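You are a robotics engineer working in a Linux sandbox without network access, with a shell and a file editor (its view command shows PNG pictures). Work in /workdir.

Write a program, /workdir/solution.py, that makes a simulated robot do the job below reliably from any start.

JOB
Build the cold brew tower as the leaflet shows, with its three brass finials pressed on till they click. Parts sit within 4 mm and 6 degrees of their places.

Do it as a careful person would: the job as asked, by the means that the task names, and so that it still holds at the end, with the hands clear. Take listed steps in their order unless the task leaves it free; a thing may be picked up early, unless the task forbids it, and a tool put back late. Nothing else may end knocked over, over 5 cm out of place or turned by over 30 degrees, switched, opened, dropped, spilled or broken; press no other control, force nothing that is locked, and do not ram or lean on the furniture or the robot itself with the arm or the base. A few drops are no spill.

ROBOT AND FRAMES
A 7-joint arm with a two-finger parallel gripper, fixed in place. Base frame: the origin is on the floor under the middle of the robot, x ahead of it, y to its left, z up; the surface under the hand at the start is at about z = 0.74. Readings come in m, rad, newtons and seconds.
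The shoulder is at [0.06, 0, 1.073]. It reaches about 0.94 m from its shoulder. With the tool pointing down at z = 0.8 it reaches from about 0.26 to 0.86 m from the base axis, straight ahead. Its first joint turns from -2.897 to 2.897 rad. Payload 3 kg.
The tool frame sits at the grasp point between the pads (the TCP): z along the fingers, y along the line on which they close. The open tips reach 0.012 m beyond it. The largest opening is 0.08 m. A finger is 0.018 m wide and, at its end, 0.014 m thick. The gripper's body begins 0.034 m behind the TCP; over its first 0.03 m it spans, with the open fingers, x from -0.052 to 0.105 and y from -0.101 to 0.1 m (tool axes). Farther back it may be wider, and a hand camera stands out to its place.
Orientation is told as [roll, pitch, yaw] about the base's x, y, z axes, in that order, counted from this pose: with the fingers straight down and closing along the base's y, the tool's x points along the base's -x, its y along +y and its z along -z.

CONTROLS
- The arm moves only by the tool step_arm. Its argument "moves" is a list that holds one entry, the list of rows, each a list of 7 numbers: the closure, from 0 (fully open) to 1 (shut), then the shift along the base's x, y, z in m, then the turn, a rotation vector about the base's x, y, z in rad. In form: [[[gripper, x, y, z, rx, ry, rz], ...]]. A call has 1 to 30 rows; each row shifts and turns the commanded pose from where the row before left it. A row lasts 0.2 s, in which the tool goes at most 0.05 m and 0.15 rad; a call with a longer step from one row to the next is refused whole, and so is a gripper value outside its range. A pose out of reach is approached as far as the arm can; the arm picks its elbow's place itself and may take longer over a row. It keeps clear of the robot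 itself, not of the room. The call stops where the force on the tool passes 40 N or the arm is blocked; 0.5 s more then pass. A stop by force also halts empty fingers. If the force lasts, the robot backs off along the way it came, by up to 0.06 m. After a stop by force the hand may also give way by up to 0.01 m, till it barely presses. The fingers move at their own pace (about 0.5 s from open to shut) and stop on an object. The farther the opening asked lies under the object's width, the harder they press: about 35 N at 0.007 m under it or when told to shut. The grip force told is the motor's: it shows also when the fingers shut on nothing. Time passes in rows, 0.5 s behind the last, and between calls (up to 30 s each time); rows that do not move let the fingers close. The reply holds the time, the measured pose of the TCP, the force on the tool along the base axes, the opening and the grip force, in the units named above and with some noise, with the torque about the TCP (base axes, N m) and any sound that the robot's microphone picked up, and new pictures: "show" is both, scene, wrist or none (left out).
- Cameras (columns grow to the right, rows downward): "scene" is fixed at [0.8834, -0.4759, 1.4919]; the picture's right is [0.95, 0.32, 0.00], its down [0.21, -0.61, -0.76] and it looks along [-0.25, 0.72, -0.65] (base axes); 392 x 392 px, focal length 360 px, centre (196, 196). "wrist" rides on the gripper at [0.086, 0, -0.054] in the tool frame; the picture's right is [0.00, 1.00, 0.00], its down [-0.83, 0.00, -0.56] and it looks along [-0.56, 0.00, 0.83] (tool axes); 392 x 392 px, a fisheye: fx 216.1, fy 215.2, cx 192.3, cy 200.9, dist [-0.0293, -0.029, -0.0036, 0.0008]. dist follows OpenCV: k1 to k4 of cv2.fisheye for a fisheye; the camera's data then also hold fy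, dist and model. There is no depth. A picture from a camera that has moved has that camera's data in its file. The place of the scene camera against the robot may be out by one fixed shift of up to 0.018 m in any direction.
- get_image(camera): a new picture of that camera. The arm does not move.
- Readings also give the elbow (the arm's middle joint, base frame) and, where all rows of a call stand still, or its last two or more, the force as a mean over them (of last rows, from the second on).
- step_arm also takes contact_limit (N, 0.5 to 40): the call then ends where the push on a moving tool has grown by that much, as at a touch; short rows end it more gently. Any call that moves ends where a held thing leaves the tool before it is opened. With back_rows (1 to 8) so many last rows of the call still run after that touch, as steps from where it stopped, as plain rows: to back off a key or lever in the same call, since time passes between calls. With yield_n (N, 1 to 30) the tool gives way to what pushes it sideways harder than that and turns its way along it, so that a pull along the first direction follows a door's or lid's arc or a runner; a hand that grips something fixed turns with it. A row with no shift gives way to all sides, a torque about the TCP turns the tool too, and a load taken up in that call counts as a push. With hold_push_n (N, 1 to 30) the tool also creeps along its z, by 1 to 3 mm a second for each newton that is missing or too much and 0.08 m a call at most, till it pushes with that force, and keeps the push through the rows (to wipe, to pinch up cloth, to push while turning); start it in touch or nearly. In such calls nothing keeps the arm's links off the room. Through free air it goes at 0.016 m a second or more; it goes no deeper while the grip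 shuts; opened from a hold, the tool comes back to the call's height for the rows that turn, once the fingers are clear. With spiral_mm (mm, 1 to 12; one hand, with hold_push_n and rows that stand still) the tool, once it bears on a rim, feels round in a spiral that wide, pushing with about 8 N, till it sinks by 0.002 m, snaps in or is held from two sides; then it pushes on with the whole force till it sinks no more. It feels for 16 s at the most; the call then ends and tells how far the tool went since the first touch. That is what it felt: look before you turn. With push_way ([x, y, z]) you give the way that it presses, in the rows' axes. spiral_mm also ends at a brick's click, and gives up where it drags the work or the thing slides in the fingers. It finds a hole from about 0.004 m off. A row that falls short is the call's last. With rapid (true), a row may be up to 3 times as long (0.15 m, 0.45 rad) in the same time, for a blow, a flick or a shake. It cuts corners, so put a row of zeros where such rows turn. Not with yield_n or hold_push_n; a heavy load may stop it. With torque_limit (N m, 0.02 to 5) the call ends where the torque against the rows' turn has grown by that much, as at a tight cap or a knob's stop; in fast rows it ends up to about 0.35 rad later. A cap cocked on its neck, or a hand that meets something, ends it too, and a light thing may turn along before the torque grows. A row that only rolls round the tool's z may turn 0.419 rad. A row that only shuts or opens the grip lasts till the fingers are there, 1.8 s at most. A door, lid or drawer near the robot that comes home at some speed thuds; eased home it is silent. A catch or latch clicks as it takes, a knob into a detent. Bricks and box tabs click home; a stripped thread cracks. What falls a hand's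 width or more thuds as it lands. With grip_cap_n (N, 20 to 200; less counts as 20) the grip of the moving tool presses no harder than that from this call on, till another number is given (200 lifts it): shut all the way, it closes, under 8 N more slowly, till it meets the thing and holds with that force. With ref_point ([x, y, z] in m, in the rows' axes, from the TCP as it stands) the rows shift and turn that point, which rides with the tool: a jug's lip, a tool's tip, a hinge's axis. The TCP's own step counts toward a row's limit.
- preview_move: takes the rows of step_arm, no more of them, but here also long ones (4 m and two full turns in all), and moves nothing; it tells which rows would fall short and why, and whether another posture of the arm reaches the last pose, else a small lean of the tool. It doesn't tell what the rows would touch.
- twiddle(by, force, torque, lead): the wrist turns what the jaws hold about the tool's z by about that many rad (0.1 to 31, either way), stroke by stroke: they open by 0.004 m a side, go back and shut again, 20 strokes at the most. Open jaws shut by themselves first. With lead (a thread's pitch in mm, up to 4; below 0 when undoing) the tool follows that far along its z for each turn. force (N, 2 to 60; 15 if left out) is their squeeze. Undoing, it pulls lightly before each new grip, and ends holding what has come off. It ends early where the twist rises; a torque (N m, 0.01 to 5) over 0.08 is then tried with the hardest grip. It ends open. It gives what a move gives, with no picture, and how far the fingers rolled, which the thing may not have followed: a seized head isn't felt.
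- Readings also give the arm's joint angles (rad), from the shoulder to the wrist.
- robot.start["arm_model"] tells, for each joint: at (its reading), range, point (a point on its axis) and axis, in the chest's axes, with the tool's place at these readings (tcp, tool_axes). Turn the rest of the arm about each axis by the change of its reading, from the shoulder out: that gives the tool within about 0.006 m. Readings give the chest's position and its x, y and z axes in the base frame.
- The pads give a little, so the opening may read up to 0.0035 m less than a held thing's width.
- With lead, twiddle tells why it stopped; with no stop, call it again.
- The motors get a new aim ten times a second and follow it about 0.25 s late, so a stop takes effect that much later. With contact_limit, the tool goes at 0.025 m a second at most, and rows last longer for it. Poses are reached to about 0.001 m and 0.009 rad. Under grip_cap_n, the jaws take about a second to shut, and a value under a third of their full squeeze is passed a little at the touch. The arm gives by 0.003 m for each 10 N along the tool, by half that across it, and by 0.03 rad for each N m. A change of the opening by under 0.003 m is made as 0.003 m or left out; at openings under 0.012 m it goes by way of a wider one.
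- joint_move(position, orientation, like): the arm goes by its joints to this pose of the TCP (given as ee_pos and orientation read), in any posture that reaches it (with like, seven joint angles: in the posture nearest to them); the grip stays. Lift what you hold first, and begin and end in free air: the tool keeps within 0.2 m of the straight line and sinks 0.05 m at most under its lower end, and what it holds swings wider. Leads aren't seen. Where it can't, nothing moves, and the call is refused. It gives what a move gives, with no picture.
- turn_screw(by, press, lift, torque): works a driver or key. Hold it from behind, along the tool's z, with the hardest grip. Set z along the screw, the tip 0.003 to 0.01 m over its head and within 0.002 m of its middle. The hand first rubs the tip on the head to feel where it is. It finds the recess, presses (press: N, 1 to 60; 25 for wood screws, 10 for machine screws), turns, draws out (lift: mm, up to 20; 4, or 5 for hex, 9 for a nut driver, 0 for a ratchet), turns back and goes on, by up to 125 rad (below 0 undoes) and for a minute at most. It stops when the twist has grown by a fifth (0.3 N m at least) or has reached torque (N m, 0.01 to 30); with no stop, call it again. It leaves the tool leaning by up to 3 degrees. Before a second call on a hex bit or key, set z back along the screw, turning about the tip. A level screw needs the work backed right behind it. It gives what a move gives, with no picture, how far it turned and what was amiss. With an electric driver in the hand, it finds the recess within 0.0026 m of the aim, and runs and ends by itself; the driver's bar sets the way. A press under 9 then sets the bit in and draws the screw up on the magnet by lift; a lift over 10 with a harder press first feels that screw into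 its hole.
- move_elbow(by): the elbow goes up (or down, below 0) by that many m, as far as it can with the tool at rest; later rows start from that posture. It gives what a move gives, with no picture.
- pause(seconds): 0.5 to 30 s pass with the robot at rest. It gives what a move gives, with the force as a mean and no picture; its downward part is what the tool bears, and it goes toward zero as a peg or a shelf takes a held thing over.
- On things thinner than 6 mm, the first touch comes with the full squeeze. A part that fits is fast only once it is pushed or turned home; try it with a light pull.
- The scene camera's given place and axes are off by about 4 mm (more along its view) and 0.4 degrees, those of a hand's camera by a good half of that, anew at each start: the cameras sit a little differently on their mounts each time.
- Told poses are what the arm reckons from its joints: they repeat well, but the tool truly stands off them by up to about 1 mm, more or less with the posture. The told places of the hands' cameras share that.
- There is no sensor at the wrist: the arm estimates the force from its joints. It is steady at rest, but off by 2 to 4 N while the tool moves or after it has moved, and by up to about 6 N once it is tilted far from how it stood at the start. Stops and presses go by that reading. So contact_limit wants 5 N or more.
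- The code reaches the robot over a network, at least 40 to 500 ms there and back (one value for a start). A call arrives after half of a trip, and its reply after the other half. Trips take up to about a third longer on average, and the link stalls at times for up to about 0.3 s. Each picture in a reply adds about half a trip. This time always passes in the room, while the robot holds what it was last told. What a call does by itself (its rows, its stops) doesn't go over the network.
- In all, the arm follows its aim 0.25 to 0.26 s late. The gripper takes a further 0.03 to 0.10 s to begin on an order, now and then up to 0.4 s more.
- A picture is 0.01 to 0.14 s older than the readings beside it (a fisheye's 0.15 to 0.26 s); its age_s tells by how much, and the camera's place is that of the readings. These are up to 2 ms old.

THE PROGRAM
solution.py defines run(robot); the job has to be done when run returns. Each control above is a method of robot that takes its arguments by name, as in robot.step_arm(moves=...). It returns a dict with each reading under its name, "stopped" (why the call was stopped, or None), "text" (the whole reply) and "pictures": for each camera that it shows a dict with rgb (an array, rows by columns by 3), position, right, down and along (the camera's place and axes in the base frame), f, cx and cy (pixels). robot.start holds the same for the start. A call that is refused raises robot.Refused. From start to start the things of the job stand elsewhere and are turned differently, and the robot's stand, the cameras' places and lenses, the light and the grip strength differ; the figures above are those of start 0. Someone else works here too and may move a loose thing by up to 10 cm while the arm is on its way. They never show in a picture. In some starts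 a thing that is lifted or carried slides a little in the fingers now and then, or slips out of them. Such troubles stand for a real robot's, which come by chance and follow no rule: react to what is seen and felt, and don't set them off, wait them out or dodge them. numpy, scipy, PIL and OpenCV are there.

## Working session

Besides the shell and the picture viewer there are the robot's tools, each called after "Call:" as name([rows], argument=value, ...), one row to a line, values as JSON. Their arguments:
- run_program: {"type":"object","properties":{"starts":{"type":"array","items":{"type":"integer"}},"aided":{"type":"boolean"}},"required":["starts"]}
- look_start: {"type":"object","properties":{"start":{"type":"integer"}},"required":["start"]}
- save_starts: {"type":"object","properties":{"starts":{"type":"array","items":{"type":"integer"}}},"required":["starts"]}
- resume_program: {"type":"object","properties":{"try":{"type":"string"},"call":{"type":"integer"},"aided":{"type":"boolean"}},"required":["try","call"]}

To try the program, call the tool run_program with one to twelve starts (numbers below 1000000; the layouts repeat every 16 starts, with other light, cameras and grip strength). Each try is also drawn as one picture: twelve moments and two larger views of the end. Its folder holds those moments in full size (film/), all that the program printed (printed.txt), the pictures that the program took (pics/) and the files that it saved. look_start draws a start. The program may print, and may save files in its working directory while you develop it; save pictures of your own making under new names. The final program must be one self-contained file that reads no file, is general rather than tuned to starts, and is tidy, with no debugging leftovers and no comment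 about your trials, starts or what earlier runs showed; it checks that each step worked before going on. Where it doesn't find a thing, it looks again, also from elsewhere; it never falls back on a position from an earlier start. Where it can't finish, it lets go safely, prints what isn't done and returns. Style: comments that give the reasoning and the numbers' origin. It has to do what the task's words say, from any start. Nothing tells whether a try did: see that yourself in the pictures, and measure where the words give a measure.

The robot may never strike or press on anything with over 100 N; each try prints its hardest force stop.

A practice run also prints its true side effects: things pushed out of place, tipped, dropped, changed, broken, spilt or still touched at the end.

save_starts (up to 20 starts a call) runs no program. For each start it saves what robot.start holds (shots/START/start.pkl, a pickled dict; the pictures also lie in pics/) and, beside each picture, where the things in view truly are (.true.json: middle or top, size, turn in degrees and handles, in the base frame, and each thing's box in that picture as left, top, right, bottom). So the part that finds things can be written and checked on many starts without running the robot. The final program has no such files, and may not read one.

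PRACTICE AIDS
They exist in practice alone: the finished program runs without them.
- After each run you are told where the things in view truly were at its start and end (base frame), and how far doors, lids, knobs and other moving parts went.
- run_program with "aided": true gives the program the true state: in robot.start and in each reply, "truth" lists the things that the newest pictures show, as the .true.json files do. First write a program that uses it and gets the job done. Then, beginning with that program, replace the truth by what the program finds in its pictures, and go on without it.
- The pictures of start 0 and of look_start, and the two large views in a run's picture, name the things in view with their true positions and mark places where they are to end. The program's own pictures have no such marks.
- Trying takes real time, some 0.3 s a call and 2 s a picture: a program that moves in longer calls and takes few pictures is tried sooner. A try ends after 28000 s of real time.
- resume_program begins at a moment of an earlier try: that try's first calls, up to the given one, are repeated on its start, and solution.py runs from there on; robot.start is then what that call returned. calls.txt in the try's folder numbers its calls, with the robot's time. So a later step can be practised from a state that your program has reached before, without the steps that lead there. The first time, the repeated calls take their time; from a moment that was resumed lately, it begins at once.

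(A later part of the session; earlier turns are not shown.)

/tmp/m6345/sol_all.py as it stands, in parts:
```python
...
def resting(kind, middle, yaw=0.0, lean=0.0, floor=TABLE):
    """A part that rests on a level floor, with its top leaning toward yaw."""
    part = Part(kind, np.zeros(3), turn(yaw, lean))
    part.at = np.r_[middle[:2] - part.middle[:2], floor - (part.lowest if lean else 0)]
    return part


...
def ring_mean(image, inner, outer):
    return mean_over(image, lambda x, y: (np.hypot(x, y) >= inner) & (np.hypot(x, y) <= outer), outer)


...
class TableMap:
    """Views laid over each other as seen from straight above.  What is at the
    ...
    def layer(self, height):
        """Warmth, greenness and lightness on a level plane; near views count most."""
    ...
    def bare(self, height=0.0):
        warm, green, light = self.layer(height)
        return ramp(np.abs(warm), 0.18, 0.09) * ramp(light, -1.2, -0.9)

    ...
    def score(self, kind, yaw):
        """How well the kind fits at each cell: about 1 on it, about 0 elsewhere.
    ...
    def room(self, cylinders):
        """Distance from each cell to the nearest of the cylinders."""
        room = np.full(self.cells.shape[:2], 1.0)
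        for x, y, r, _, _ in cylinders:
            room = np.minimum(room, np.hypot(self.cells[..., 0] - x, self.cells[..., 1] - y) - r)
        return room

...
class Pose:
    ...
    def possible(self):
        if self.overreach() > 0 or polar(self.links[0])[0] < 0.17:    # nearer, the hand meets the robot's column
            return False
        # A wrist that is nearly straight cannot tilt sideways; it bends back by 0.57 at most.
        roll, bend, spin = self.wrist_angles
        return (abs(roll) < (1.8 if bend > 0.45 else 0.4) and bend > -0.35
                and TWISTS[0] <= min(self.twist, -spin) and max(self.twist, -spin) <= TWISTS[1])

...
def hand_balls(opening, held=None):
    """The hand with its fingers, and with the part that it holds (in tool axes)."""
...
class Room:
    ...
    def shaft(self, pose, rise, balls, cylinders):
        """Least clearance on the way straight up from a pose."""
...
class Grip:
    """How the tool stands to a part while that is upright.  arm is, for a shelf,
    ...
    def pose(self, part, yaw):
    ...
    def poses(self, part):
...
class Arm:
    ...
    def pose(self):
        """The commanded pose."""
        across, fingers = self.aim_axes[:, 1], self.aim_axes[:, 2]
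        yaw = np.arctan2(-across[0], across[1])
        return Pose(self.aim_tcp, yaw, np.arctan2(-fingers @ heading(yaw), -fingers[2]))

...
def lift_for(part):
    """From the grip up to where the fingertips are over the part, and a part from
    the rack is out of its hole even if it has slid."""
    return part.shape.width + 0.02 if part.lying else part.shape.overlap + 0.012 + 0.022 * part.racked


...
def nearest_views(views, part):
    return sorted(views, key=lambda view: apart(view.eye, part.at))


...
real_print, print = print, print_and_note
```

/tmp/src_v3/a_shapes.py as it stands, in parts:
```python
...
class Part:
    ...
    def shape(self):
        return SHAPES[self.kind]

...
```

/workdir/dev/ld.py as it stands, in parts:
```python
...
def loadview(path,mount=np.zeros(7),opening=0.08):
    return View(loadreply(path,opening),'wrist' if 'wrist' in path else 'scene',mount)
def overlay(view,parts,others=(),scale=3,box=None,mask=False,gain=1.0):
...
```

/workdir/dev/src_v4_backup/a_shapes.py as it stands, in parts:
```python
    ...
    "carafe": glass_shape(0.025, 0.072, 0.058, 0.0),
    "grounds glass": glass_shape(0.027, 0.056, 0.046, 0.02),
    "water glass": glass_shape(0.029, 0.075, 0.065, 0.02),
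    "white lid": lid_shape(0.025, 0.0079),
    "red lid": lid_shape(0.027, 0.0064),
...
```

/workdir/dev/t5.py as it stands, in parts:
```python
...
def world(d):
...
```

```bash
cd /workdir/dev && cat > t14.py <<'EOF'
from t5 import *
B=world('/workdir/runs/029_start59'); B.room.leaflet=None; B.room.inland=B.room.inland*0+1
for kind in ('carafe','grounds glass','water glass','white lid','coaster','filter','finial','shelf'):
    out=[]
    for pitch in np.radians([0,26,34,42,50,58,-26,-34,-42,-50]):
        g=Grip(kind,pitch); best=0
        for r in np.arange(.76,.96,.005):
            p=resting(kind,np.array([.06+r,0,0]),np.pi)
            if B.room.shaft(g.pose(p,np.pi*(pitch>0) if kind!='shelf' else np.pi*(pitch>0)) if kind!='shelf' else max(g.poses(p),key=lambda q:q.possible()),lift_for(p),hand_balls(g.opening),np.zeros((0,5))+np.array([[0,0,.01,0,.01]])[:1].repeat(0,0) if False else np.array([[0,-1,.01,0,.01]]))>=.003: best=r
        out.append(round(best,3))
    print(kind,np.array(out)*1e3)
EOF
python3 t14.py; cd ..; python3 - <<'EOF'
import glob,re,numpy as np
for d in sorted(glob.glob('/workdir/runs/029*')):
    t=open(d+'/notes.txt').read()
    r=[(float(m[2]),m[1],float(m[3])) for m in re.finditer(r'plan ([a-z ]+) r ([\d.]+) twist \S+ pitch (\S+)',t)]
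    print(d[-2:],sorted(r)[-3:], 'parks',t.count('=== park'))
EOF
```

```text
carafe [790. 865. 875. 885. 890. 885. 865. 875. 885.   0.]
grounds glass [790. 860. 875. 885. 885.   0. 860. 875.   0.   0.]
water glass [790. 865. 880. 890. 890. 890. 865. 880. 890.   0.]
white lid [785. 860. 870. 880. 880.   0. 860.   0.   0.   0.]
coaster [785. 855. 870. 875. 880.   0. 855.   0.   0.   0.]
filter [790. 865. 880. 890. 895. 895. 865. 880. 890. 895.]
finial [785. 855. 870. 875. 875.   0. 855.   0.   0.   0.]
shelf [840. 910. 920. 930. 930.   0. 795.   0.   0.   0.]
48 [(0.82, 'needle', -0.17), (0.83, 'blue lid', -0.31), (0.88, 'filter', -0.59)] parks 2
49 [(0.76, 'water glass', 0.0), (0.77, 'walnut post', 0.0), (0.79, 'needle', 0.0)] parks 3
50 [(0.84, 'walnut post', -0.31), (0.85, 'water glass', -0.45), (0.86, 'walnut post', -0.45)] parks 3
51 [(0.72, 'needle', 0.0), (0.72, 'walnut post', 0.0), (0.78, 'blue lid', 0.0)] parks 0
52 [(0.82, 'walnut post', -0.17), (0.83, 'walnut post', -0.31), (0.85, 'needle', -0.31)] parks 0
53 [(0.79, 'walnut post', -0.17), (0.79, 'walnut post', 0.0), (0.8, 'walnut post', -0.17)] parks 2
54 [(0.8, 'blue lid', 0.17), (0.82, 'walnut post', -0.17), (0.85, 'walnut post', -0.31)] parks 1
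55 [(0.81, 'walnut post', -0.17), (0.84, 'walnut post', -0.31), (0.86, 'walnut post', -0.45)] parks 3
56 [(0.77, 'blue lid', 0.17), (0.77, 'needle', 0.0), (0.81, 'water glass', -0.17)] parks 1
57 [(0.82, 'walnut post', -0.17), (0.85, 'blue lid', -0.45), (0.85, 'water glass', -0.31)] parks 1
58 [(0.79, 'walnut post', -0.17), (0.81, 'walnut post', -0.17), (0.84, 'walnut post', -0.31)] parks 2
59 [(0.74, 'walnut post', 0.0), (0.75, 'walnut post', 0.0), (0.79, 'blue lid', 0.0)] parks 5
```

```bash
cd /workdir && sed -n 1,75p runs/029_start49/notes.txt | cut -c1-260
```

```text
   58 calibrated [ 1.004 -0.182  2.411 -0.896 -0.167 -8.53   0.47 ] [0.544 0.287 0.74 ] -0.7905 0.7387
   58 rack 1 0.1883
   58 rack -1 0.5428
   58 found shelf [0.144 0.515 0.74 ] 0.99
   58 found shelf [0.302 0.339 0.74 ] 0.99
   58 found red lid [0.68  0.019 0.74 ] 1.0
   58 found blue lid [0.704 0.223 0.74 ] 1.0
   58 found coaster [0.418 0.111 0.74 ] 0.97
   58 found white lid [ 0.738 -0.137  0.74 ] 1.0
   58 found grounds glass [0.536 0.047 0.74 ] 1.5
   58 found water glass [0.12  0.887 0.74 ] 0.1
   58   !! outline water glass [0.12  0.891 0.74 ] 0.21
   58 found filter [0.786 0.169 0.74 ] 0.99
   58 found finial [0.598 0.405 0.74 ] 0.97
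   58 found finial [0.374 0.227 0.74 ] 0.96
   58 found finial [0.492 0.405 0.74 ] 0.95
   58 found carafe [0.436 0.203 0.74 ] 0.7
   58   !! outline carafe [0.436 0.204 0.74 ] 0.59
   85   locate base          sup 0.89 d [-0.2  0.  -0.4] [-0.  0.  2.]
   88   locate base          sup 0.92 d [-0.1  0.6 -0.1] [0. 0. 1.]
   94   locate base          sup 0.93 d [-0.3  0.4 -0.2] [0. 0. 0.]
   99 elbow 0.0482 0.0013 [-0.008 -0.028  0.007  0.006 -0.005  0.002  0.   ] [ 0.264 -0.307 -0.2  ] None
  102   locate base          sup 0.94 d [-0.4  1.  -0.3] [-0. -0.  2.]
  107 elbow 0.0405 0.0011 [ 0.008 -0.019 -0.007  0.     0.003  0.002 -0.002] [-0.003 -0.205 -0.3  ] None
  110   locate base          sup 0.92 d [-0.3  1.4 -0.3] [-0. -0.  2.]
  117   locate base          sup 0.87 d [-0.1  0.6 -0.3] [ 0. -0.  1.]
  117 calibrated [ 0.882  0.431  2.419 -3.22   0.568 -8.282  0.173] [0.544 0.288 0.74 ] -0.7889 0.8894
  117 === walnut post 1 (call 29)
  127 elbow 0.0287 0.0035 [ 0.015 -0.042 -0.031  0.012  0.03   0.005 -0.007] [0.099 0.385 0.2  ] None
  130   rated 10/0.00(0.120 0.891 0.777 y-0.00 l0.00) -27/0.28(0.190 0.988 0.769 y0.75 l1.57) -41/0.25(0.205 1.003 0.769 y-2.35 l1.57) -70/0.20(0.127 0.926 0.769 y-2.35 l1.57)
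  130 again water glass [0.12  0.891 0.777] lean 0.00 sup 0.00
  135   rated 10/0.00(0.120 0.891 0.777 y-0.00 l0.00) -7/0.30(0.416 0.664 0.769 y-0.04 l1.57) -36/0.23(0.434 0.672 0.769 y-3.09 l1.57) -74/0.19(0.333 0.993 0.778 y-0.00 l0.00)
  135 again water glass [0.12  0.891 0.777] lean 0.00 sup 0.00
  141   rated 10/0.00(0.120 0.891 0.777 y-0.00 l0.00) -154/0.13(0.262 0.975 0.778 y-0.00 l0.00) -211/0.18(0.189 0.987 0.769 y0.75 l1.57) -271/0.16(0.203 1.001 0.769 y-2.34 l1.57)
  141 again water glass [0.12  0.891 0.777] lean 0.00 sup 0.00
  147   rated 10/0.00(0.120 0.891 0.777 y-0.00 l0.00) -80/0.18(0.259 0.998 0.777 y-0.00 l0.00) -151/0.12(0.128 0.616 0.777 y-0.00 l0.00) -184/0.18(0.191 0.992 0.769 y0.79 l1.57)
  147 again water glass [0.12  0.891 0.777] lean 0.00 sup 0.00
  155   rated 10/0.00(0.120 0.891 0.777 y-0.00 l0.00) -43/0.19(0.374 0.678 0.769 y-0.27 l1.57) -59/0.24(0.382 0.679 0.769 y-3.06 l1.57) -117/0.13(0.482 0.902 0.777 y-0.00 l0.00)
  155 again water glass [0.12  0.891 0.777] lean 0.00 sup 0.00
  164   rated 10/0.00(0.120 0.891 0.777 y-0.00 l0.00) -28/0.16(0.205 0.540 0.769 y-2.45 l1.57) -46/0.17(0.186 0.525 0.769 y0.67 l1.57) -59/0.14(0.023 0.498 0.778 y-0.00 l0.00)
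  164 again water glass [0.12  0.891 0.777] lean 0.00 sup 0.00
  172   rated 10/0.00(0.120 0.891 0.777 y-0.00 l0.00) -12/0.29(0.457 0.655 0.769 y-2.68 l1.57) -24/0.26(0.425 0.638 0.769 y0.50 l1.57) -47/0.20(0.484 0.590 0.769 y-3.09 l1.57)
  172 again water glass [0.12  0.891 0.777] lean 0.00 sup 0.00
  182   rated 10/0.00(0.120 0.891 0.777 y-0.00 l0.00) -20/0.18(-0.510 0.402 0.778 y-0.00 l0.00) -82/0.18(-0.381 0.464 0.778 y-0.00 l0.00) -83/0.15(0.102 0.875 0.777 y-0.00 l0.00)
  182 again water glass [0.12  0.891 0.777] lean 0.00 sup 0.00
  191   rated 19/0.37(0.059 0.301 0.769 y2.40 l1.57) 10/0.00(0.120 0.891 0.777 y-0.00 l0.00) -16/0.27(-0.116 0.217 0.769 y3.12 l1.57) -21/0.27(-0.206 0.241 0.769 y2.66 l1.57)
  191 again water glass [0.059 0.301 0.769] lean 1.57 sup 0.37
  196 elbow 0.1485 0.1475 [-0.533  0.002  0.684  0.     0.625  0.135 -0.447] [ 0.223  0.804 -0.5  ] None
  198   !! None {'out of reach, approached as far as the arm can': "row 1 (row 1: the arm would meet the robot's body; short by 0.013 m and 0.0 rad)"} [ 1.06 -0.88  0.8   3.03  0.74  0.96  0.33]
  200 elbow 0.1778 0.1423 [-0.512  0.064  0.663  0.013  0.604  0.126 -0.425] [-0.5  0.1 -0.3] None
PRINT walnut post 1: out of reach, approached as far as the arm can
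  207 elbow 0.0388 0.0061 [-0.04  -0.084  0.082  0.035 -0.072  0.     0.019] [ 0.399 -0.315  0.1  ] None
  210   rated 10/0.00(0.120 0.891 0.777 y-0.00 l0.00) -34/0.27(0.210 1.009 0.769 y-2.34 l1.57) -39/0.26(0.195 0.994 0.769 y0.77 l1.57) -53/0.23(0.161 0.961 0.769 y0.74 l1.57)
  210 again water glass [0.12  0.891 0.777] lean 0.00 sup 0.00
  214   rated 10/0.00(0.120 0.891 0.777 y-0.00 l0.00) -11/0.29(0.408 0.667 0.769 y-0.06 l1.57) -28/0.26(0.426 0.671 0.769 y-3.10 l1.57) -132/0.09(0.436 0.752 0.777 y-0.00 l0.00)
  214 again water glass [0.12  0.891 0.777] lean 0.00 sup 0.00
  221   rated 10/0.00(0.120 0.891 0.777 y-0.00 l0.00) -195/0.20(0.214 1.015 0.769 y-2.25 l1.57) -200/0.19(0.188 0.987 0.769 y0.78 l1.57) -217/0.08(0.289 0.948 0.778 y-0.00 l0.00)
  221 again water glass [0.12  0.891 0.777] lean 0.00 sup 0.00
  226   rated 10/0.00(0.120 0.891 0.777 y-0.00 l0.00) -26/0.21(0.286 0.592 0.777 y-0.00 l0.00) -168/0.20(0.188 0.989 0.769 y0.76 l1.57) -200/0.08(0.052 0.628 0.778 y-0.00 l0.00)
  226 again water glass [0.12  0.891 0.777] lean 0.00 sup 0.00
  235   rated 10/0.00(0.120 0.891 0.777 y-0.00 l0.00) -4/0.32(0.375 0.675 0.769 y-3.14 l1.57) -44/0.19(0.370 0.680 0.769 y-0.33 l1.57) -76/0.09(0.542 0.806 0.778 y-0.00 l0.00)
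  235 again water glass [0.12  0.891 0.777] lean 0.00 sup 0.00
  244   rated 10/0.00(0.120 0.891 0.777 y-0.00 l0.00) -25/0.20(0.182 0.531 0.769 y-2.71 l1.57) -42/0.20(0.124 0.525 0.769 y-2.66 l1.57) -46/0.18(0.178 0.526 0.769 y0.68 l1.57)
  244 again water glass [0.12  0.891 0.777] lean 0.00 sup 0.00
  251   rated 10/0.00(0.120 0.891 0.777 y-0.00 l0.00) -8/0.31(0.439 0.646 0.769 y0.48 l1.57) -19/0.27(0.452 0.652 0.769 y-2.69 l1.57) -39/0.22(0.469 0.594 0.769 y3.10 l1.57)
  251 again water glass [0.12  0.891 0.777] lean 0.00 sup 0.00
  259   !! joint_move refused
  259 elbow 0.0397 0.0406 [-0.286  0.     0.347  0.    -0.225  0.016  0.131] [0.3 0.2 0. ] None
  262   rated 10/0.00(0.120 0.891 0.777 y-0.00 l0.00) -18/0.24(-0.477 0.380 0.769 y-2.54 l1.57) -22/0.15(0.125 0.889 0.777 y-0.00 l0.00) -44/0.19(-0.515 0.368 0.769 y0.41 l1.57)
  262 again water glass [0.12  0.891 0.777] lean 0.00 sup 0.00
  270   rated 10/0.00(0.120 0.891 0.777 y-0.00 l0.00) 7/0.34(0.059 0.299 0.769 y2.36 l1.57) -16/0.27(-0.112 0.217 0.769 y3.13 l1.57) -28/0.14(0.120 0.901 0.777 y-0.00 l0.00)
  270 again water glass [0.12  0.891 0.777] lean 0.00 sup 0.00
  278   rated 10/0.00(0.120 0.891 0.777 y-0.00 l0.00) -21/0.28(0.480 0.333 0.769 y0.73 l1.57) -23/0.29(0.283 0.332 0.769 y2.65 l1.57) -25/0.05(0.119 0.894 0.777 y-0.00 l0.00)
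  278 again water glass [0.12  0.891 0.777] lean 0.00 sup 0.00
  286   rated 114/0.47(0.705 0.408 0.778 y-0.00 l0.00) 10/0.00(0.120 0.891 0.777 y-0.00 l0.00) -13/0.27(0.351 0.705 0.769 y-0.53 l1.57) -25/0.05(0.119 0.894 0.777 y-0.00 l0.00)
```

```bash
cd /workdir/dev && ls ../runs/029_start49/pics | head -40 | tr '\n' ' ' && cat > t15.py <<'EOF'
from ld import *
d='/workdir/runs/029_start49'
files=sorted(glob.glob(d+'/pics/*_wrist.png'))
mount=np.array([1.004,-0.182,2.411,-0.896,-0.167,-8.53,0.47])*1e-3
views=[loadview(f,mount) for f in files[:16]]
print([os.path.basename(f) for f in files[:16]])
views=views[-15:] if files[0].endswith('000_wrist.png') else views[:15]
T=TableMap(views,np.array([.706,.408,0]),.15)
ims=[]
for h in (0,.03,.065):
    w,g,l=T.layer(h)
    for x in (w*400+128,g*1500+128,l*100+128): ims.append(cv2.resize(x.clip(0,255).astype(np.uint8),None,fx=2,fy=2))
ims.append(cv2.resize((T.bare()*255).astype(np.uint8),None,fx=2,fy=2)); ims.append(cv2.resize((T.score('water glass',0)*200+50).clip(0,255).astype(np.uint8),None,fx=2,fy=2)); ims.append(ims[-1]*0)
cv2.imwrite('/tmp/a.png',np.vstack([np.hstack(ims[i:i+4]) for i in (0,4,8)]))
p=resting('water glass',np.array([.706,.408,0]))
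print(T.score('water glass',0)[70:81,70:81].max(), ring_mean(T.bare(),0,.05)[75,75])
near=nearest_views(views,p)[:4]
cv2.imwrite('/tmp/b.png',np.hstack([overlay(v,[p],scale=2,box=150) for v in near]))
a=cv2.imread('/tmp/a.png'); b=cv2.imread('/tmp/b.png'); cv2.imwrite('/tmp/f.png',np.vstack([a[:,:1200],b]))
EOF
python3 t15.py
```

```text
000_scene.json 000_scene.png 000_wrist.json 000_wrist.png 001_wrist.json 001_wrist.png 003_wrist.json 003_wrist.png 004_wrist.json 004_wrist.png 006_wrist.json 006_wrist.png 007_wrist.json 007_wrist.png 009_wrist.json 009_wrist.png 010_wrist.json 010_wrist.png 012_wrist.json 012_wrist.png 013_wrist.json 013_wrist.png 015_wrist.json 015_wrist.png 018_wrist.json 018_wrist.png 019_wrist.json 019_wrist.png 021_wrist.json 021_wrist.png 022_wrist.json 022_wrist.png 024_wrist.json 024_wrist.png 027_wrist.json 027_wrist.png 028_wrist.json 028_wrist.png 031_wrist.json 031_wrist.png ['000_wrist.png', '001_wrist.png', '003_wrist.png', '004_wrist.png', '006_wrist.png', '007_wrist.png', '009_wrist.png', '010_wrist.png', '012_wrist.png', '013_wrist.png', '015_wrist.png', '018_wrist.png', '019_wrist.png', '021_wrist.png', '022_wrist.png', '024_wrist.png']
0.04785271 0.85240585
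```

View /tmp/f.png

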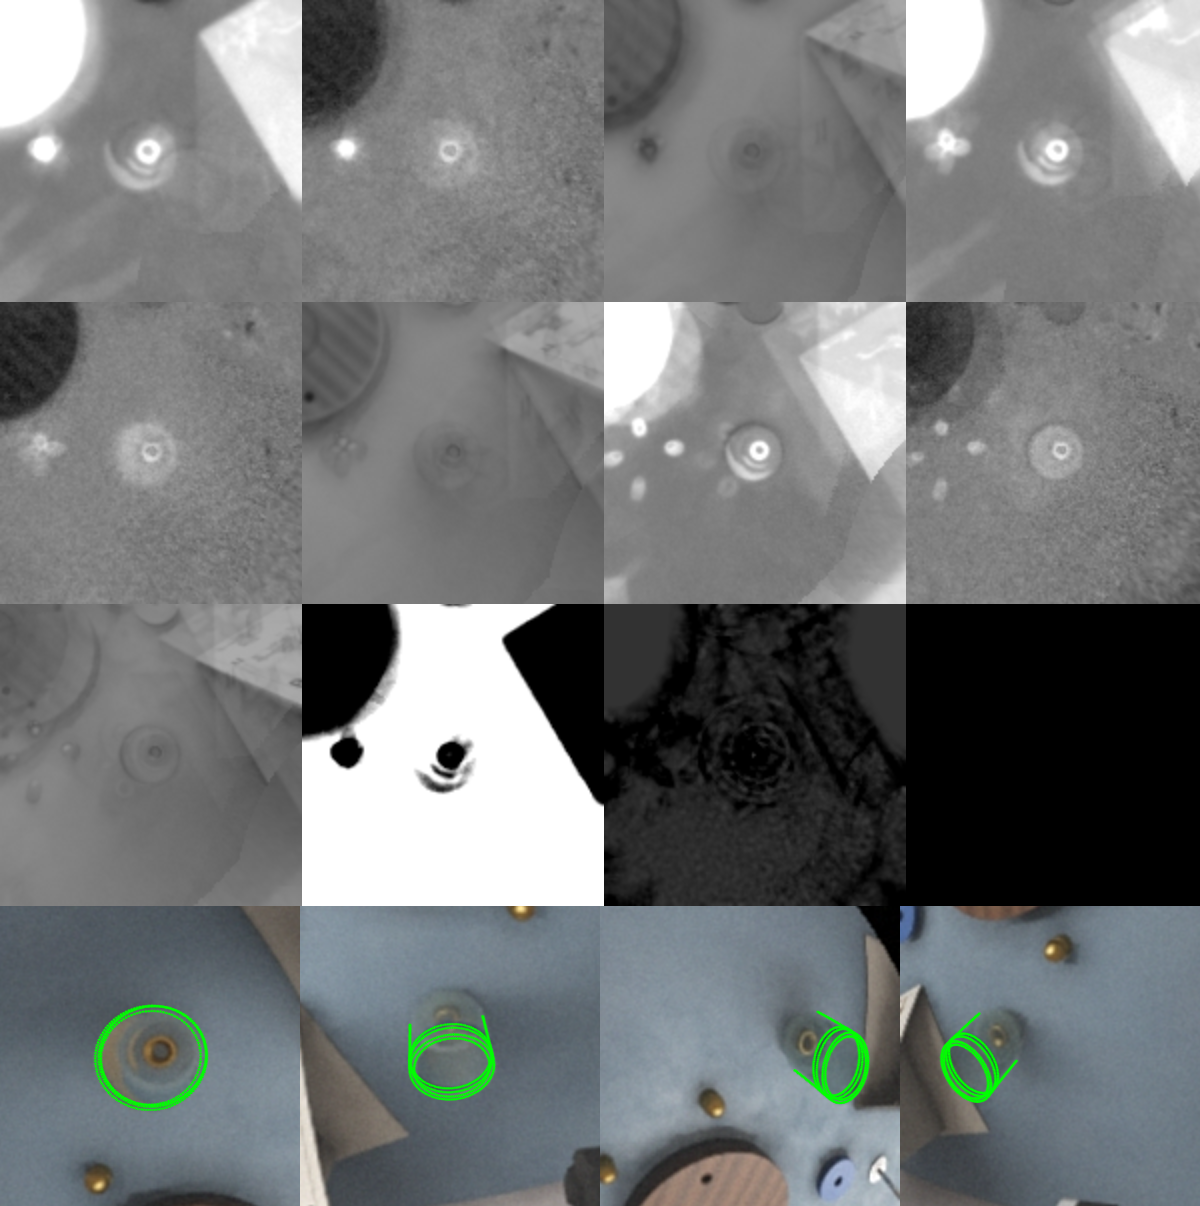

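```bash
cd /workdir && awk '/=== finial 1/,/=== finial 2/' runs/029_start53/notes.txt | cut -c1-170; awk '/=== needle/,/=== blue/' runs/029_start58/notes.txt | cut -c1-170; cat dev/stats.py; cd dev; python3 stats.py '029*' 2>&1 | tail -50
```

```text
  790 === finial 1 (call 348)
  790 plan finial r 0.39 twist 0.00 pitch 0.00 lower 0.00
  797   locate finial        sup 0.75 d [-0.7  0.1 -0.1] [0. 0. 0.]
  797   locate finial        sup 0.84 d [ 0.5  0.5 -0.1] [0. 0. 0.]
  799   locate finial        sup 0.72 d [ 0.  -0.1 -0.1] [0. 0. 0.]
  799   locate finial        sup 0.83 d [ 0.4  0.6 -0. ] [0. 0. 0.]
  803 gripped finial 0.0182 38.3 servo 0.2
  803   ref    finial        sup 0.73 d [0.1 0.9 0.3] [-0.  0. -0.]
  813   hand   finial        sup 0.00 d [  0.    0.2 -12.5] [ 0. -0. -0.] pts [2, 2, 4, 0]
  813 SLID finial hand [-0.027  0.177 12.451] [2, 2, 4, 0]
  813   hover  shelf         sup 0.87 d [-0.2  0.1  0.6] [0. 0. 0.]
  818 miss [ 0.125 -0.156 12.648] servo 0.7 0.6 0.5 0.2
  820 down stopped in row 11: [ 0.025 -0.056  1.148] [-1.2, -0.4, 4.0]
  821   touch  finial        sup 0.00 d [-0. -0.  0.] [0. 0. 0.] pts [1, 3, 2, -3]
  826   placed finial        sup 0.70 d [ 0.5 -0.3  0.4] [ 0.  0. -0.]
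  826   free   finial        sup 0.67 d [-0.3 -0.   1.7] [31.  1.  0.]
  831 pressed 15 [ 0.302  0.611 -3.8  ] [0.7, -1.1, 14.8] 0 servo 0.6
  833   !! None {'heard': 'snap'} [ 0.83  0.19  0.12  1.9  -0.02  1.05  0.01]
  833 pressed 22 [ 0.402  0.811 -4.7  ] [0.6, -1.5, 21.3] 1
  836 === finial 2 (call 373)
 1022 === needle (call 447)
 1022 plan needle r 0.77 twist 0.00 pitch 0.00 lower 0.00
 1029   locate needle        sup 0.79 d [-2.4 -0.9 -0.1] [0. 0. 0.]
 1031   locate needle        sup 0.78 d [-0.3  0.  -0.1] [0. 0. 0.]
 1036 gripped needle 0.0095 30.3 servo 0.2
 1036   ref    needle        sup 0.73 d [0.3 0.4 0.2] [ 0. -0.  0.]
 1048   hand   needle        sup 0.00 d [  0.    0.2 -12.5] [-0. -0. -0.] pts [0, 0, 2, 0]
 1048 SLID needle hand [-0.003  0.208 12.541] [0, 0, 2, 0]
 1048   hover  water glass   sup 0.54 d [ 0.1 -0.3  0.4] [0. 0. 0.]
 1049 miss [ 0.418  0.018 73.76 ] servo 0.4
 1053 down  [ 0.518  0.318 27.16 ] [0.4, 2.6, 0.2]
 1054   hand   needle        sup 0.00 d [-0.   0.3  0. ] [0. 0. 0.] pts [0, 1, -3, -5]
 1054   hover  water glass   sup 0.61 d [-0.3  0.1  0.6] [0. 0. 0.]
 1059 miss [ 0.233  0.056 19.161] servo 0.9 0.4 0.4 0.2
 1063 down stopped in row 14: [ 0.033 -0.044  2.261] [1.1, 1.3, 3.0]
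 1064   touch  needle        sup 0.00 d [-0.   0.1  0. ] [0. 0. 0.] pts [-1, 1, -1, -7]
 1069   placed needle        sup 0.59 d [-0.1 -0.  -0.1] [ 0. -0. -0.]
 1069   free   needle        sup 0.59 d [ 0.1  0.  -0.5] [ 0.  2. -0.]
 1069 === blue lid (call 469)
"""stats.py RUNGLOB : per kind support and offsets of the logged fits"""
from ld import *
import collections
runs=sorted(sum([glob.glob('/workdir/runs/'+g) for g in sys.argv[1:]],[])); T=collections.defaultdict(list); R=collections.defaultdict(list)
for d in runs:
    _,log=pickle.load(open(d+'/log.pkl','rb'))
    for e in log:
        if e[0]=='fit':
            lv=turn(e[3]['orientation'][2]); dd=(e[5][1]-e[4][1])@lv*1e3
            T[e[1],e[4][0]].append([e[6],*dd]); R[d[-11:],e[1]].append(dd)
for tag in ('locate','beside','ref','hand','hover','rod','touch','placed'):
    print(tag)
    for (t,k),v in T.items():
        if t==tag: v=np.array(v); print('   %-14s n %3d sup min %.2f p10 %.2f med %.2f   med d'%(k,len(v),v[:,0].min(),np.percentile(v[:,0],10),np.median(v[:,0])),np.round(np.median(v[:,1:],0),1),'mad',np.round(1.48*np.median(abs(v[:,1:]-np.median(v[:,1:],0)),0),1))
for d in runs: print(d[-11:],*[(t,np.round(np.median(R[d[-11:],t],0),1).tolist()) for t in ('ref','hand','hover','placed') if R[d[-11:],t]])
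   coaster        n  22 sup min 0.60 p10 0.61 med 0.70   med d [0.  0.1 0. ] mad [0.1 0.2 0.2]
   carafe         n  22 sup min 0.50 p10 0.59 med 0.66   med d [-0.1 -0.   0.5] mad [0.3 0.2 0.3]
   walnut post    n  16 sup min 0.48 p10 0.61 med 0.72   med d [-0.   0.2 -0. ] mad [0.3 0.2 0. ]
   shelf          n  88 sup min 0.47 p10 0.50 med 0.67   med d [-0.1 -0.   0.4] mad [0.3 0.3 0.3]
   grounds glass  n  44 sup min 0.51 p10 0.54 med 0.60   med d [0.  0.  0.4] mad [0.2 0.1 0.2]
   beech post     n  19 sup min 0.52 p10 0.56 med 0.69   med d [-0.1  0.3  0. ] mad [0.3 0.4 0. ]
   water glass    n  44 sup min 0.45 p10 0.53 med 0.58   med d [-0.   0.   0.4] mad [0.3 0.2 0.2]
rod
   filter         n  11 sup min 0.44 p10 0.49 med 0.62   med d [ 0.  -0.1  0. ] mad [0.  0.2 0. ]
   needle         n  11 sup min 0.15 p10 0.50 med 0.62   med d [ 0. -0. -0.] mad [0.  0.1 0. ]
touch
   filter         n  13 sup min 0.00 p10 0.00 med 0.00   med d [-0.   0.1  0. ] mad [0.  0.3 0. ]
   blue lid       n  17 sup min 0.00 p10 0.00 med 0.00   med d [-0.   0.1  0. ] mad [0.  0.2 0. ]
   walnut post    n  36 sup min 0.00 p10 0.00 med 0.00   med d [-0. -0.  0.] mad [0.  0.2 0. ]
   coaster        n  13 sup min 0.00 p10 0.00 med 0.00   med d [ 0.  -0.1  0. ] mad [0.  0.2 0. ]
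   carafe         n  11 sup min 0.00 p10 0.00 med 0.00   med d [-0.  -0.1  0. ] mad [0.  0.3 0. ]
   white lid      n  12 sup min 0.00 p10 0.00 med 0.00   med d [ 0.  -0.1 -0. ] mad [0.  0.1 0. ]
   shelf          n  22 sup min 0.00 p10 0.00 med 0.00   med d [-0.  0. -0.] mad [0.  0.2 0. ]
   grounds glass  n  11 sup min 0.00 p10 0.00 med 0.00   med d [ 0.   0.1 -0. ] mad [0.  0.4 0. ]
   red lid        n  11 sup min 0.00 p10 0.00 med 0.00   med d [0. 0. 0.] mad [0.  0.3 0. ]
   beech post     n  33 sup min 0.00 p10 0.00 med 0.00   med d [ 0.  -0.1 -0. ] mad [0.  0.3 0. ]
   finial         n  40 sup min 0.00 p10 0.00 med 0.00   med d [0. 0. 0.] mad [0.  0.2 0. ]
   water glass    n  17 sup min 0.00 p10 0.00 med 0.00   med d [0.  0.1 0. ] mad [0.  0.2 0. ]
   needle         n  11 sup min 0.00 p10 0.00 med 0.00   med d [-0.   0.1 -0. ] mad [0.  0.2 0. ]
placed
   filter         n  13 sup min 0.48 p10 0.49 med 0.54   med d [-0.2  0.1 -0.2] mad [0.3 0.2 0.1]
   blue lid       n  17 sup min 0.59 p10 0.66 med 0.75   med d [ 0.3 -0.  -0.4] mad [0.6 0.2 0.2]
   walnut post    n  36 sup min 0.34 p10 0.43 med 0.54   med d [-0.3 -0.   0. ] mad [0.3 0.4 0.1]
   coaster        n  13 sup min 0.76 p10 0.82 med 0.87   med d [-0.3 -0.3 -0.1] mad [0.6 0.1 0.2]
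   carafe         n  11 sup min 0.56 p10 0.68 med 0.71   med d [-0.2 -0.1  0.4] mad [0.2 0.2 0.2]
   white lid      n  12 sup min 0.88 p10 0.89 med 0.91   med d [-0.2 -0.1 -0.1] mad [0.3 0.1 0.2]
   shelf          n  22 sup min 0.62 p10 0.73 med 0.79   med d [-0.2 -0.   0.4] mad [0.2 0.3 0.1]
   grounds glass  n  11 sup min 0.61 p10 0.64 med 0.68   med d [ 0.1 -0.   0.5] mad [0.4 0.3 0.1]
   red lid        n  11 sup min 0.71 p10 0.76 med 0.82   med d [ 0.1 -0.  -0.3] mad [0.9 0.2 0.1]
   beech post     n  33 sup min 0.64 p10 0.66 med 0.70   med d [-0.2  0.   0.1] mad [0.3 0.4 0.1]
   finial         n  40 sup min 0.39 p10 0.41 med 0.52   med d [0.3 0.  0.2] mad [0.4 0.4 0.2]
   water glass    n  17 sup min 0.52 p10 0.60 med 0.64   med d [ 0.  -0.1  0.5] mad [0.5 0.3 0.1]
   needle         n  11 sup min 0.52 p10 0.53 med 0.59   med d [ 0.  -0.  -0.1] mad [0.2 0.1 0.2]
029_start48 ('ref', [0.0, 0.7, 0.4]) ('hand', [-0.0, 0.8, 0.0]) ('hover', [-0.1, 0.0, 0.3]) ('placed', [-0.2, -0.1, -0.0])
029_start49 ('ref', [0.2, 0.3, 0.3]) ('hand', [-0.0, 0.5, -0.0]) ('hover', [0.0, -0.0, 0.3]) ('placed', [0.0, -0.2, 0.1])
029_start50 ('ref', [0.1, -0.4, 0.5]) ('hand', [-0.0, -0.6, -0.0]) ('hover', [-0.1, 0.1, 0.4]) ('placed', [-0.0, 0.0, 0.1])
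029_start51 ('ref', [-0.0, -0.7, 0.3]) ('hand', [-0.0, -0.7, 0.0]) ('hover', [-0.0, -0.0, 0.2]) ('placed', [-0.3, -0.1, 0.2])
029_start52 ('ref', [-0.1, -0.5, 0.4]) ('hand', [-0.0, -0.7, 0.0]) ('hover', [0.1, 0.0, 0.2]) ('placed', [-0.2, 0.2, 0.2])
029_start53 ('ref', [-0.1, 0.4, 0.4]) ('hand', [0.0, 0.7, 0.0]) ('hover', [-0.0, 0.0, 0.3]) ('placed', [-0.3, 0.0, 0.0])
029_start54 ('ref', [0.0, -0.5, 0.6]) ('hand', [-0.0, -0.6, 0.0]) ('hover', [-0.0, -0.0, 0.3]) ('placed', [-0.2, -0.0, 0.1])
029_start55 ('ref', [0.1, -0.1, 0.4]) ('hand', [-0.0, -0.3, 0.0]) ('hover', [-0.1, 0.0, 0.3]) ('placed', [-0.2, -0.0, 0.0])
029_start56 ('ref', [-0.1, 0.5, 0.3]) ('hand', [0.0, 0.6, 0.0]) ('hover', [0.0, 0.0, 0.2]) ('placed', [0.1, -0.1, 0.1])
029_start57 ('ref', [-0.0, 0.2, 0.3]) ('hand', [-0.0, 0.4, 0.0]) ('hover', [-0.0, 0.1, 0.2]) ('placed', [0.0, -0.1, 0.1])
029_start58 ('ref', [-0.0, 0.4, 0.3]) ('hand', [0.0, 0.4, 0.0]) ('hover', [-0.0, 0.0, 0.3]) ('placed', [-0.0, 0.0, 0.2])
029_start59 ('ref', [-0.0, 0.5, 0.4]) ('hand', [-0.0, 0.4, -0.0]) ('hover', [0.2, -0.0, -0.1]) ('placed', [-0.0, -0.1, -0.2])
```

```bash
cd /workdir/dev && cat fits.py && python3 fits.py /workdir/runs/029_start53 finial ref,hand,touch 110 -9:-3 && cp /tmp/f.png /tmp/a.png && python3 fits.py /workdir/runs/029_start58 needle ref,hand,touch 200 0:4 && python3 -c "
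import cv2,numpy as np
a=cv2.imread('/tmp/a.png');b=cv2.imread('/tmp/f.png');w=max(a.shape[1],b.shape[1])
cv2.imwrite('/tmp/f.png',np.vstack([np.pad(x,((0,0),(0,w-x.shape[1]),(0,0))) for x in (a,b)]))"
```

```text
"""python3 dev/fits.py RUN [kind-substr] [tag,tag] [box] -> /tmp/f.png ; green = before, yellow = after"""
from ld import *
def loadlog(d):
    mount,log=pickle.load(open(d+'/log.pkl','rb'))
    files=sorted(glob.glob(d+'/pics/*wrist.json')); pos=np.array([json.load(open(f))['position'] for f in files])
    return mount,log,files,pos
def fits(d,kind='',tags=None):
    mount,log,files,pos=loadlog(d); out=[]
    for e in log:
        if e[0]!='fit' or kind not in e[4][0] or (tags and e[1] not in tags): continue
        i=np.argmin(np.linalg.norm(pos-e[2],axis=1)); f=files[i].replace('.json','.png')
        rep=loadreply(f,e[3]['opening'])
        v=View(rep,'wrist',mount); out.append(dict(tag=e[1],file=f,view=v,reply=e[3],before=Part(*e[4]),after=Part(*e[5]),sup=e[6],others=[Part(*o) for o in e[7]]))
    return out
if __name__=='__main__':
    a=sys.argv+['']*6; F=fits(a[1],a[2],a[3].split(',') if a[3] else None); box=int(a[4] or 200); ims=[]
    if a[5]: F=F[slice(*[int(x) if x else None for x in a[5].split(':')])]
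    for f in F:
        g=min(2.5,200/np.percentile(f['view'].rgb,98))
        im=overlay(f['view'],[f['before'],f['after']],f['others'],scale=max(1,round(480/box)),box=box,gain=g)
        cv2.putText(im,'%s %s %s %.2f'%(f['file'][-13:-10],f['tag'],f['after'].kind,f['sup']),(3,14),0,.5,(0,0,255),1); ims.append(im)
    mont(ims,'/tmp/f.png',min(len(ims),3)); print(len(ims))
6
4
```

View /tmp/f.png

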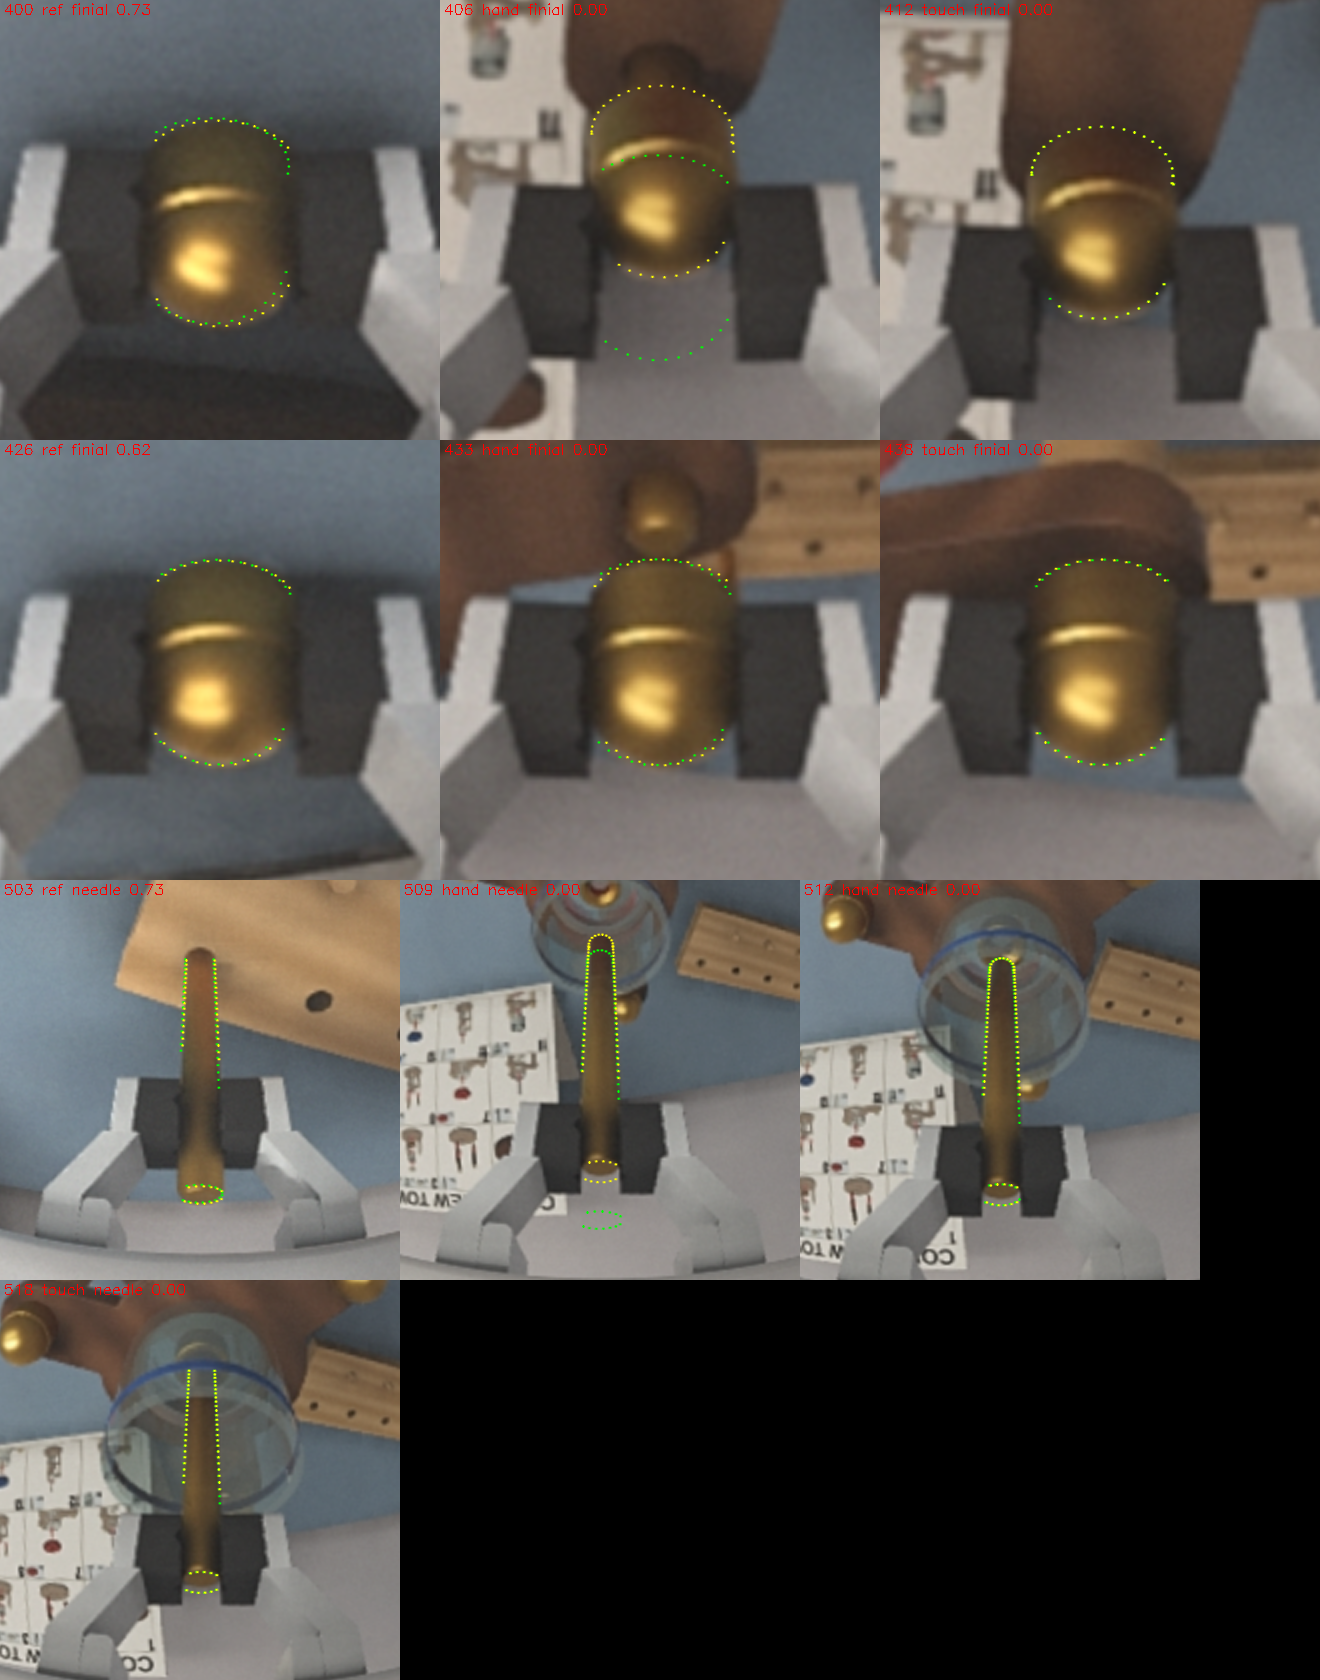

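Call:
save_starts(starts=[1003,1019,1035,1051,1067,1083,1099,1115,1131,1147,1008,1024,1040,1056,1072,1088,1104,1120,1136,1152])

```text
shots/1003: start.pkl, pics/000_scene.true.json, pics/000_wrist.true.json
shots/1019: start.pkl, pics/000_scene.true.json, pics/000_wrist.true.json
shots/1035: start.pkl, pics/000_scene.true.json, pics/000_wrist.true.json
shots/1051: start.pkl, pics/000_scene.true.json, pics/000_wrist.true.json
shots/1067: start.pkl, pics/000_scene.true.json, pics/000_wrist.true.json
shots/1083: start.pkl, pics/000_scene.true.json, pics/000_wrist.true.json
shots/1099: start.pkl, pics/000_scene.true.json, pics/000_wrist.true.json
shots/1115: start.pkl, pics/000_scene.true.json, pics/000_wrist.true.json
shots/1131: start.pkl, pics/000_scene.true.json, pics/000_wrist.true.json
shots/1147: start.pkl, pics/000_scene.true.json, pics/000_wrist.true.json
shots/1008: start.pkl, pics/000_scene.true.json, pics/000_wrist.true.json
shots/1024: start.pkl, pics/000_scene.true.json, pics/000_wrist.true.json
shots/1040: start.pkl, pics/000_scene.true.json, pics/000_wrist.true.json
shots/1056: start.pkl, pics/000_scene.true.json, pics/000_wrist.true.json
shots/1072: start.pkl, pics/000_scene.true.json, pics/000_wrist.true.json
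shots/1088: start.pkl, pics/000_scene.true.json, pics/000_wrist.true.json
shots/1104: start.pkl, pics/000_scene.true.json, pics/000_wrist.true.json
shots/1120: start.pkl, pics/000_scene.true.json, pics/000_wrist.true.json
shots/1136: start.pkl, pics/000_scene.true.json, pics/000_wrist.true.json
shots/1152: start.pkl, pics/000_scene.true.json, pics/000_wrist.true.json
```

```bash
cd /workdir && ls shots | head -50 | tr '\n' ' '; python3 - <<'EOF'
import glob,json,numpy as np
for d in sorted(glob.glob('/workdir/shots/*'),key=lambda d:int(d.split('/')[-1])%16):
    if int(d.split('/')[-1])<1000: continue
    T=[]
    for f in glob.glob(d+'/pics/*.true.json'):
        t=json.load(open(f)); T+=t if isinstance(t,list) else t.get('things',t)
    r=sorted({(round(float(np.hypot(x['middle'][0]-.06,x['middle'][1])),3),x['name'][-12:]) for x in T if 'middle' in x})
    print(d[-4:],r[-3:],r[0])
EOF
```

```text
0 1 10 1003 1008 1019 1024 1035 1040 1051 1056 1067 1072 1083 1088 1099 11 1104 1115 1120 1131 1136 1147 1152 12 13 14 15 2 3 4 5 6 7 8 9 Traceback (most recent call last):
  File "<stdin>", line 8, in <module>
IndexError: list index out of range
```

```bash
cd /workdir && head -c 500 shots/1003/pics/000_scene.true.json; python3 - <<'EOF'
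import glob,json,numpy as np
print()
for d in sorted(glob.glob('/workdir/shots/*'),key=lambda d:int(d.split('/')[-1])%16):
    T=[]
    for f in glob.glob(d+'/pics/*.true.json'):
        t=json.load(open(f)); T+=t if isinstance(t,list) else t.get('things',t)
    k=lambda x:[v for kk,v in x.items() if isinstance(v,list) and len(v)==3][0]
    r=sorted({(round(float(np.hypot(k(x)[0]-.06,k(x)[1])),3),[v for v in x.values() if isinstance(v,str)][0][-10:]) for x in T})
    print(d.split('/')[-1],r[-2:],[q for q in r if 'base' in q[1]])
EOF
```

```text
{"time_s": 0.0, "things": [{"name": "round tower base", "centre": [0.574, 0.276, 0.753], "size": [0.18, 0.18, 0.026], "yaw": -49.0, "tilt": 0, "foot_top_z": [0.74, 0.766], "box": [147, 162, 203, 210]}, {"name": "long walnut post", "centre": [0.453, 0.641, 0.829], "size": [0.019, 0.019, 0.162], "yaw": -52.0, "tilt": 0, "foot_top_z": [0.748, 0.91], "box": [148, 75, 156, 110]}, {"name": "short beech post", "centre": [0.429, 0.59, 0.825], "size": [0.019, 0.019, 0.122], "yaw": -52.0, "tilt": 0, "foot
1040 [(0.783, 'alnut post'), (0.882, 'eel filter')] [(0.591, 'tower base')]
1120 [(0.783, 'alnut post'), (0.882, 'eel filter')] [(0.591, 'tower base')]
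1024 [(0.783, 'alnut post'), (0.882, 'eel filter')] [(0.591, 'tower base')]
1056 [(0.783, 'alnut post'), (0.882, 'eel filter')] [(0.591, 'tower base')]
1008 [(0.783, 'alnut post'), (0.882, 'eel filter')] [(0.591, 'tower base')]
1088 [(0.783, 'alnut post'), (0.882, 'eel filter')] [(0.591, 'tower base')]
1104 [(0.783, 'alnut post'), (0.882, 'eel filter')] [(0.591, 'tower base')]
1136 [(0.783, 'alnut post'), (0.882, 'eel filter')] [(0.591, 'tower base')]
0 [(0.783, 'alnut post'), (0.882, 'eel filter')] [(0.591, 'tower base')]
1072 [(0.783, 'alnut post'), (0.882, 'eel filter')] [(0.591, 'tower base')]
1152 [(0.783, 'alnut post'), (0.882, 'eel filter')] [(0.591, 'tower base')]
1 [(0.765, 'ater glass'), (0.769, 'alnut post')] [(0.564, 'tower base')]
2 [(0.851, 'ater glass'), (0.859, 'alnut post')] [(0.542, 'tower base')]
3 [(0.71, 'alnut post'), (0.715, 'alnut post')] [(0.666, 'tower base')]
4 [(0.819, 'alnut post'), (0.831, 'alnut post')] [(0.554, 'tower base')]
5 [(0.792, 'alnut post'), (0.8, 'alnut post')] [(0.535, 'tower base')]
6 [(0.817, 'alnut post'), (0.853, 'alnut post')] [(0.581, 'tower base')]
7 [(0.834, 'alnut post'), (0.857, 'alnut post')] [(0.561, 'tower base')]
8 [(0.742, 'alnut post'), (0.754, 'alnut post')] [(0.664, 'tower base')]
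9 [(0.821, 'eel filter'), (0.846, 'ater glass')] [(0.657, 'tower base')]
10 [(0.812, 'alnut post'), (0.838, 'alnut post')] [(0.562, 'tower base')]
1147 [(0.885, 'ass carafe'), (0.887, 'rmed shelf')] [(0.583, 'tower base')]
1083 [(0.885, 'ass carafe'), (0.887, 'rmed shelf')] [(0.583, 'tower base')]
1019 [(0.885, 'ass carafe'), (0.887, 'rmed shelf')] [(0.583, 'tower base')]
1131 [(0.885, 'ass carafe'), (0.887, 'rmed shelf')] [(0.583, 'tower base')]
11 [(0.885, 'ass carafe'), (0.887, 'rmed shelf')] [(0.583, 'tower base')]
1003 [(0.885, 'ass carafe'), (0.887, 'rmed shelf')] [(0.583, 'tower base')]
1035 [(0.885, 'ass carafe'), (0.887, 'rmed shelf')] [(0.583, 'tower base')]
1099 [(0.885, 'ass carafe'), (0.887, 'rmed shelf')] [(0.583, 'tower base')]
1051 [(0.885, 'ass carafe'), (0.887, 'rmed shelf')] [(0.583, 'tower base')]
1067 [(0.885, 'ass carafe'), (0.887, 'rmed shelf')] [(0.583, 'tower base')]
1115 [(0.885, 'ass carafe'), (0.887, 'rmed shelf')] [(0.583, 'tower base')]
12 [(0.83, 'alnut post'), (0.844, 'alnut post')] [(0.559, 'tower base')]
13 [(0.811, 'alnut post'), (0.824, 'alnut post')] [(0.53, 'tower base')]
14 [(0.794, 'alnut post'), (0.796, 'unds glass')] [(0.563, 'tower base')]
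15 [(0.824, 'alnut post'), (0.865, 'alnut post')] [(0.528, 'tower base')]
```

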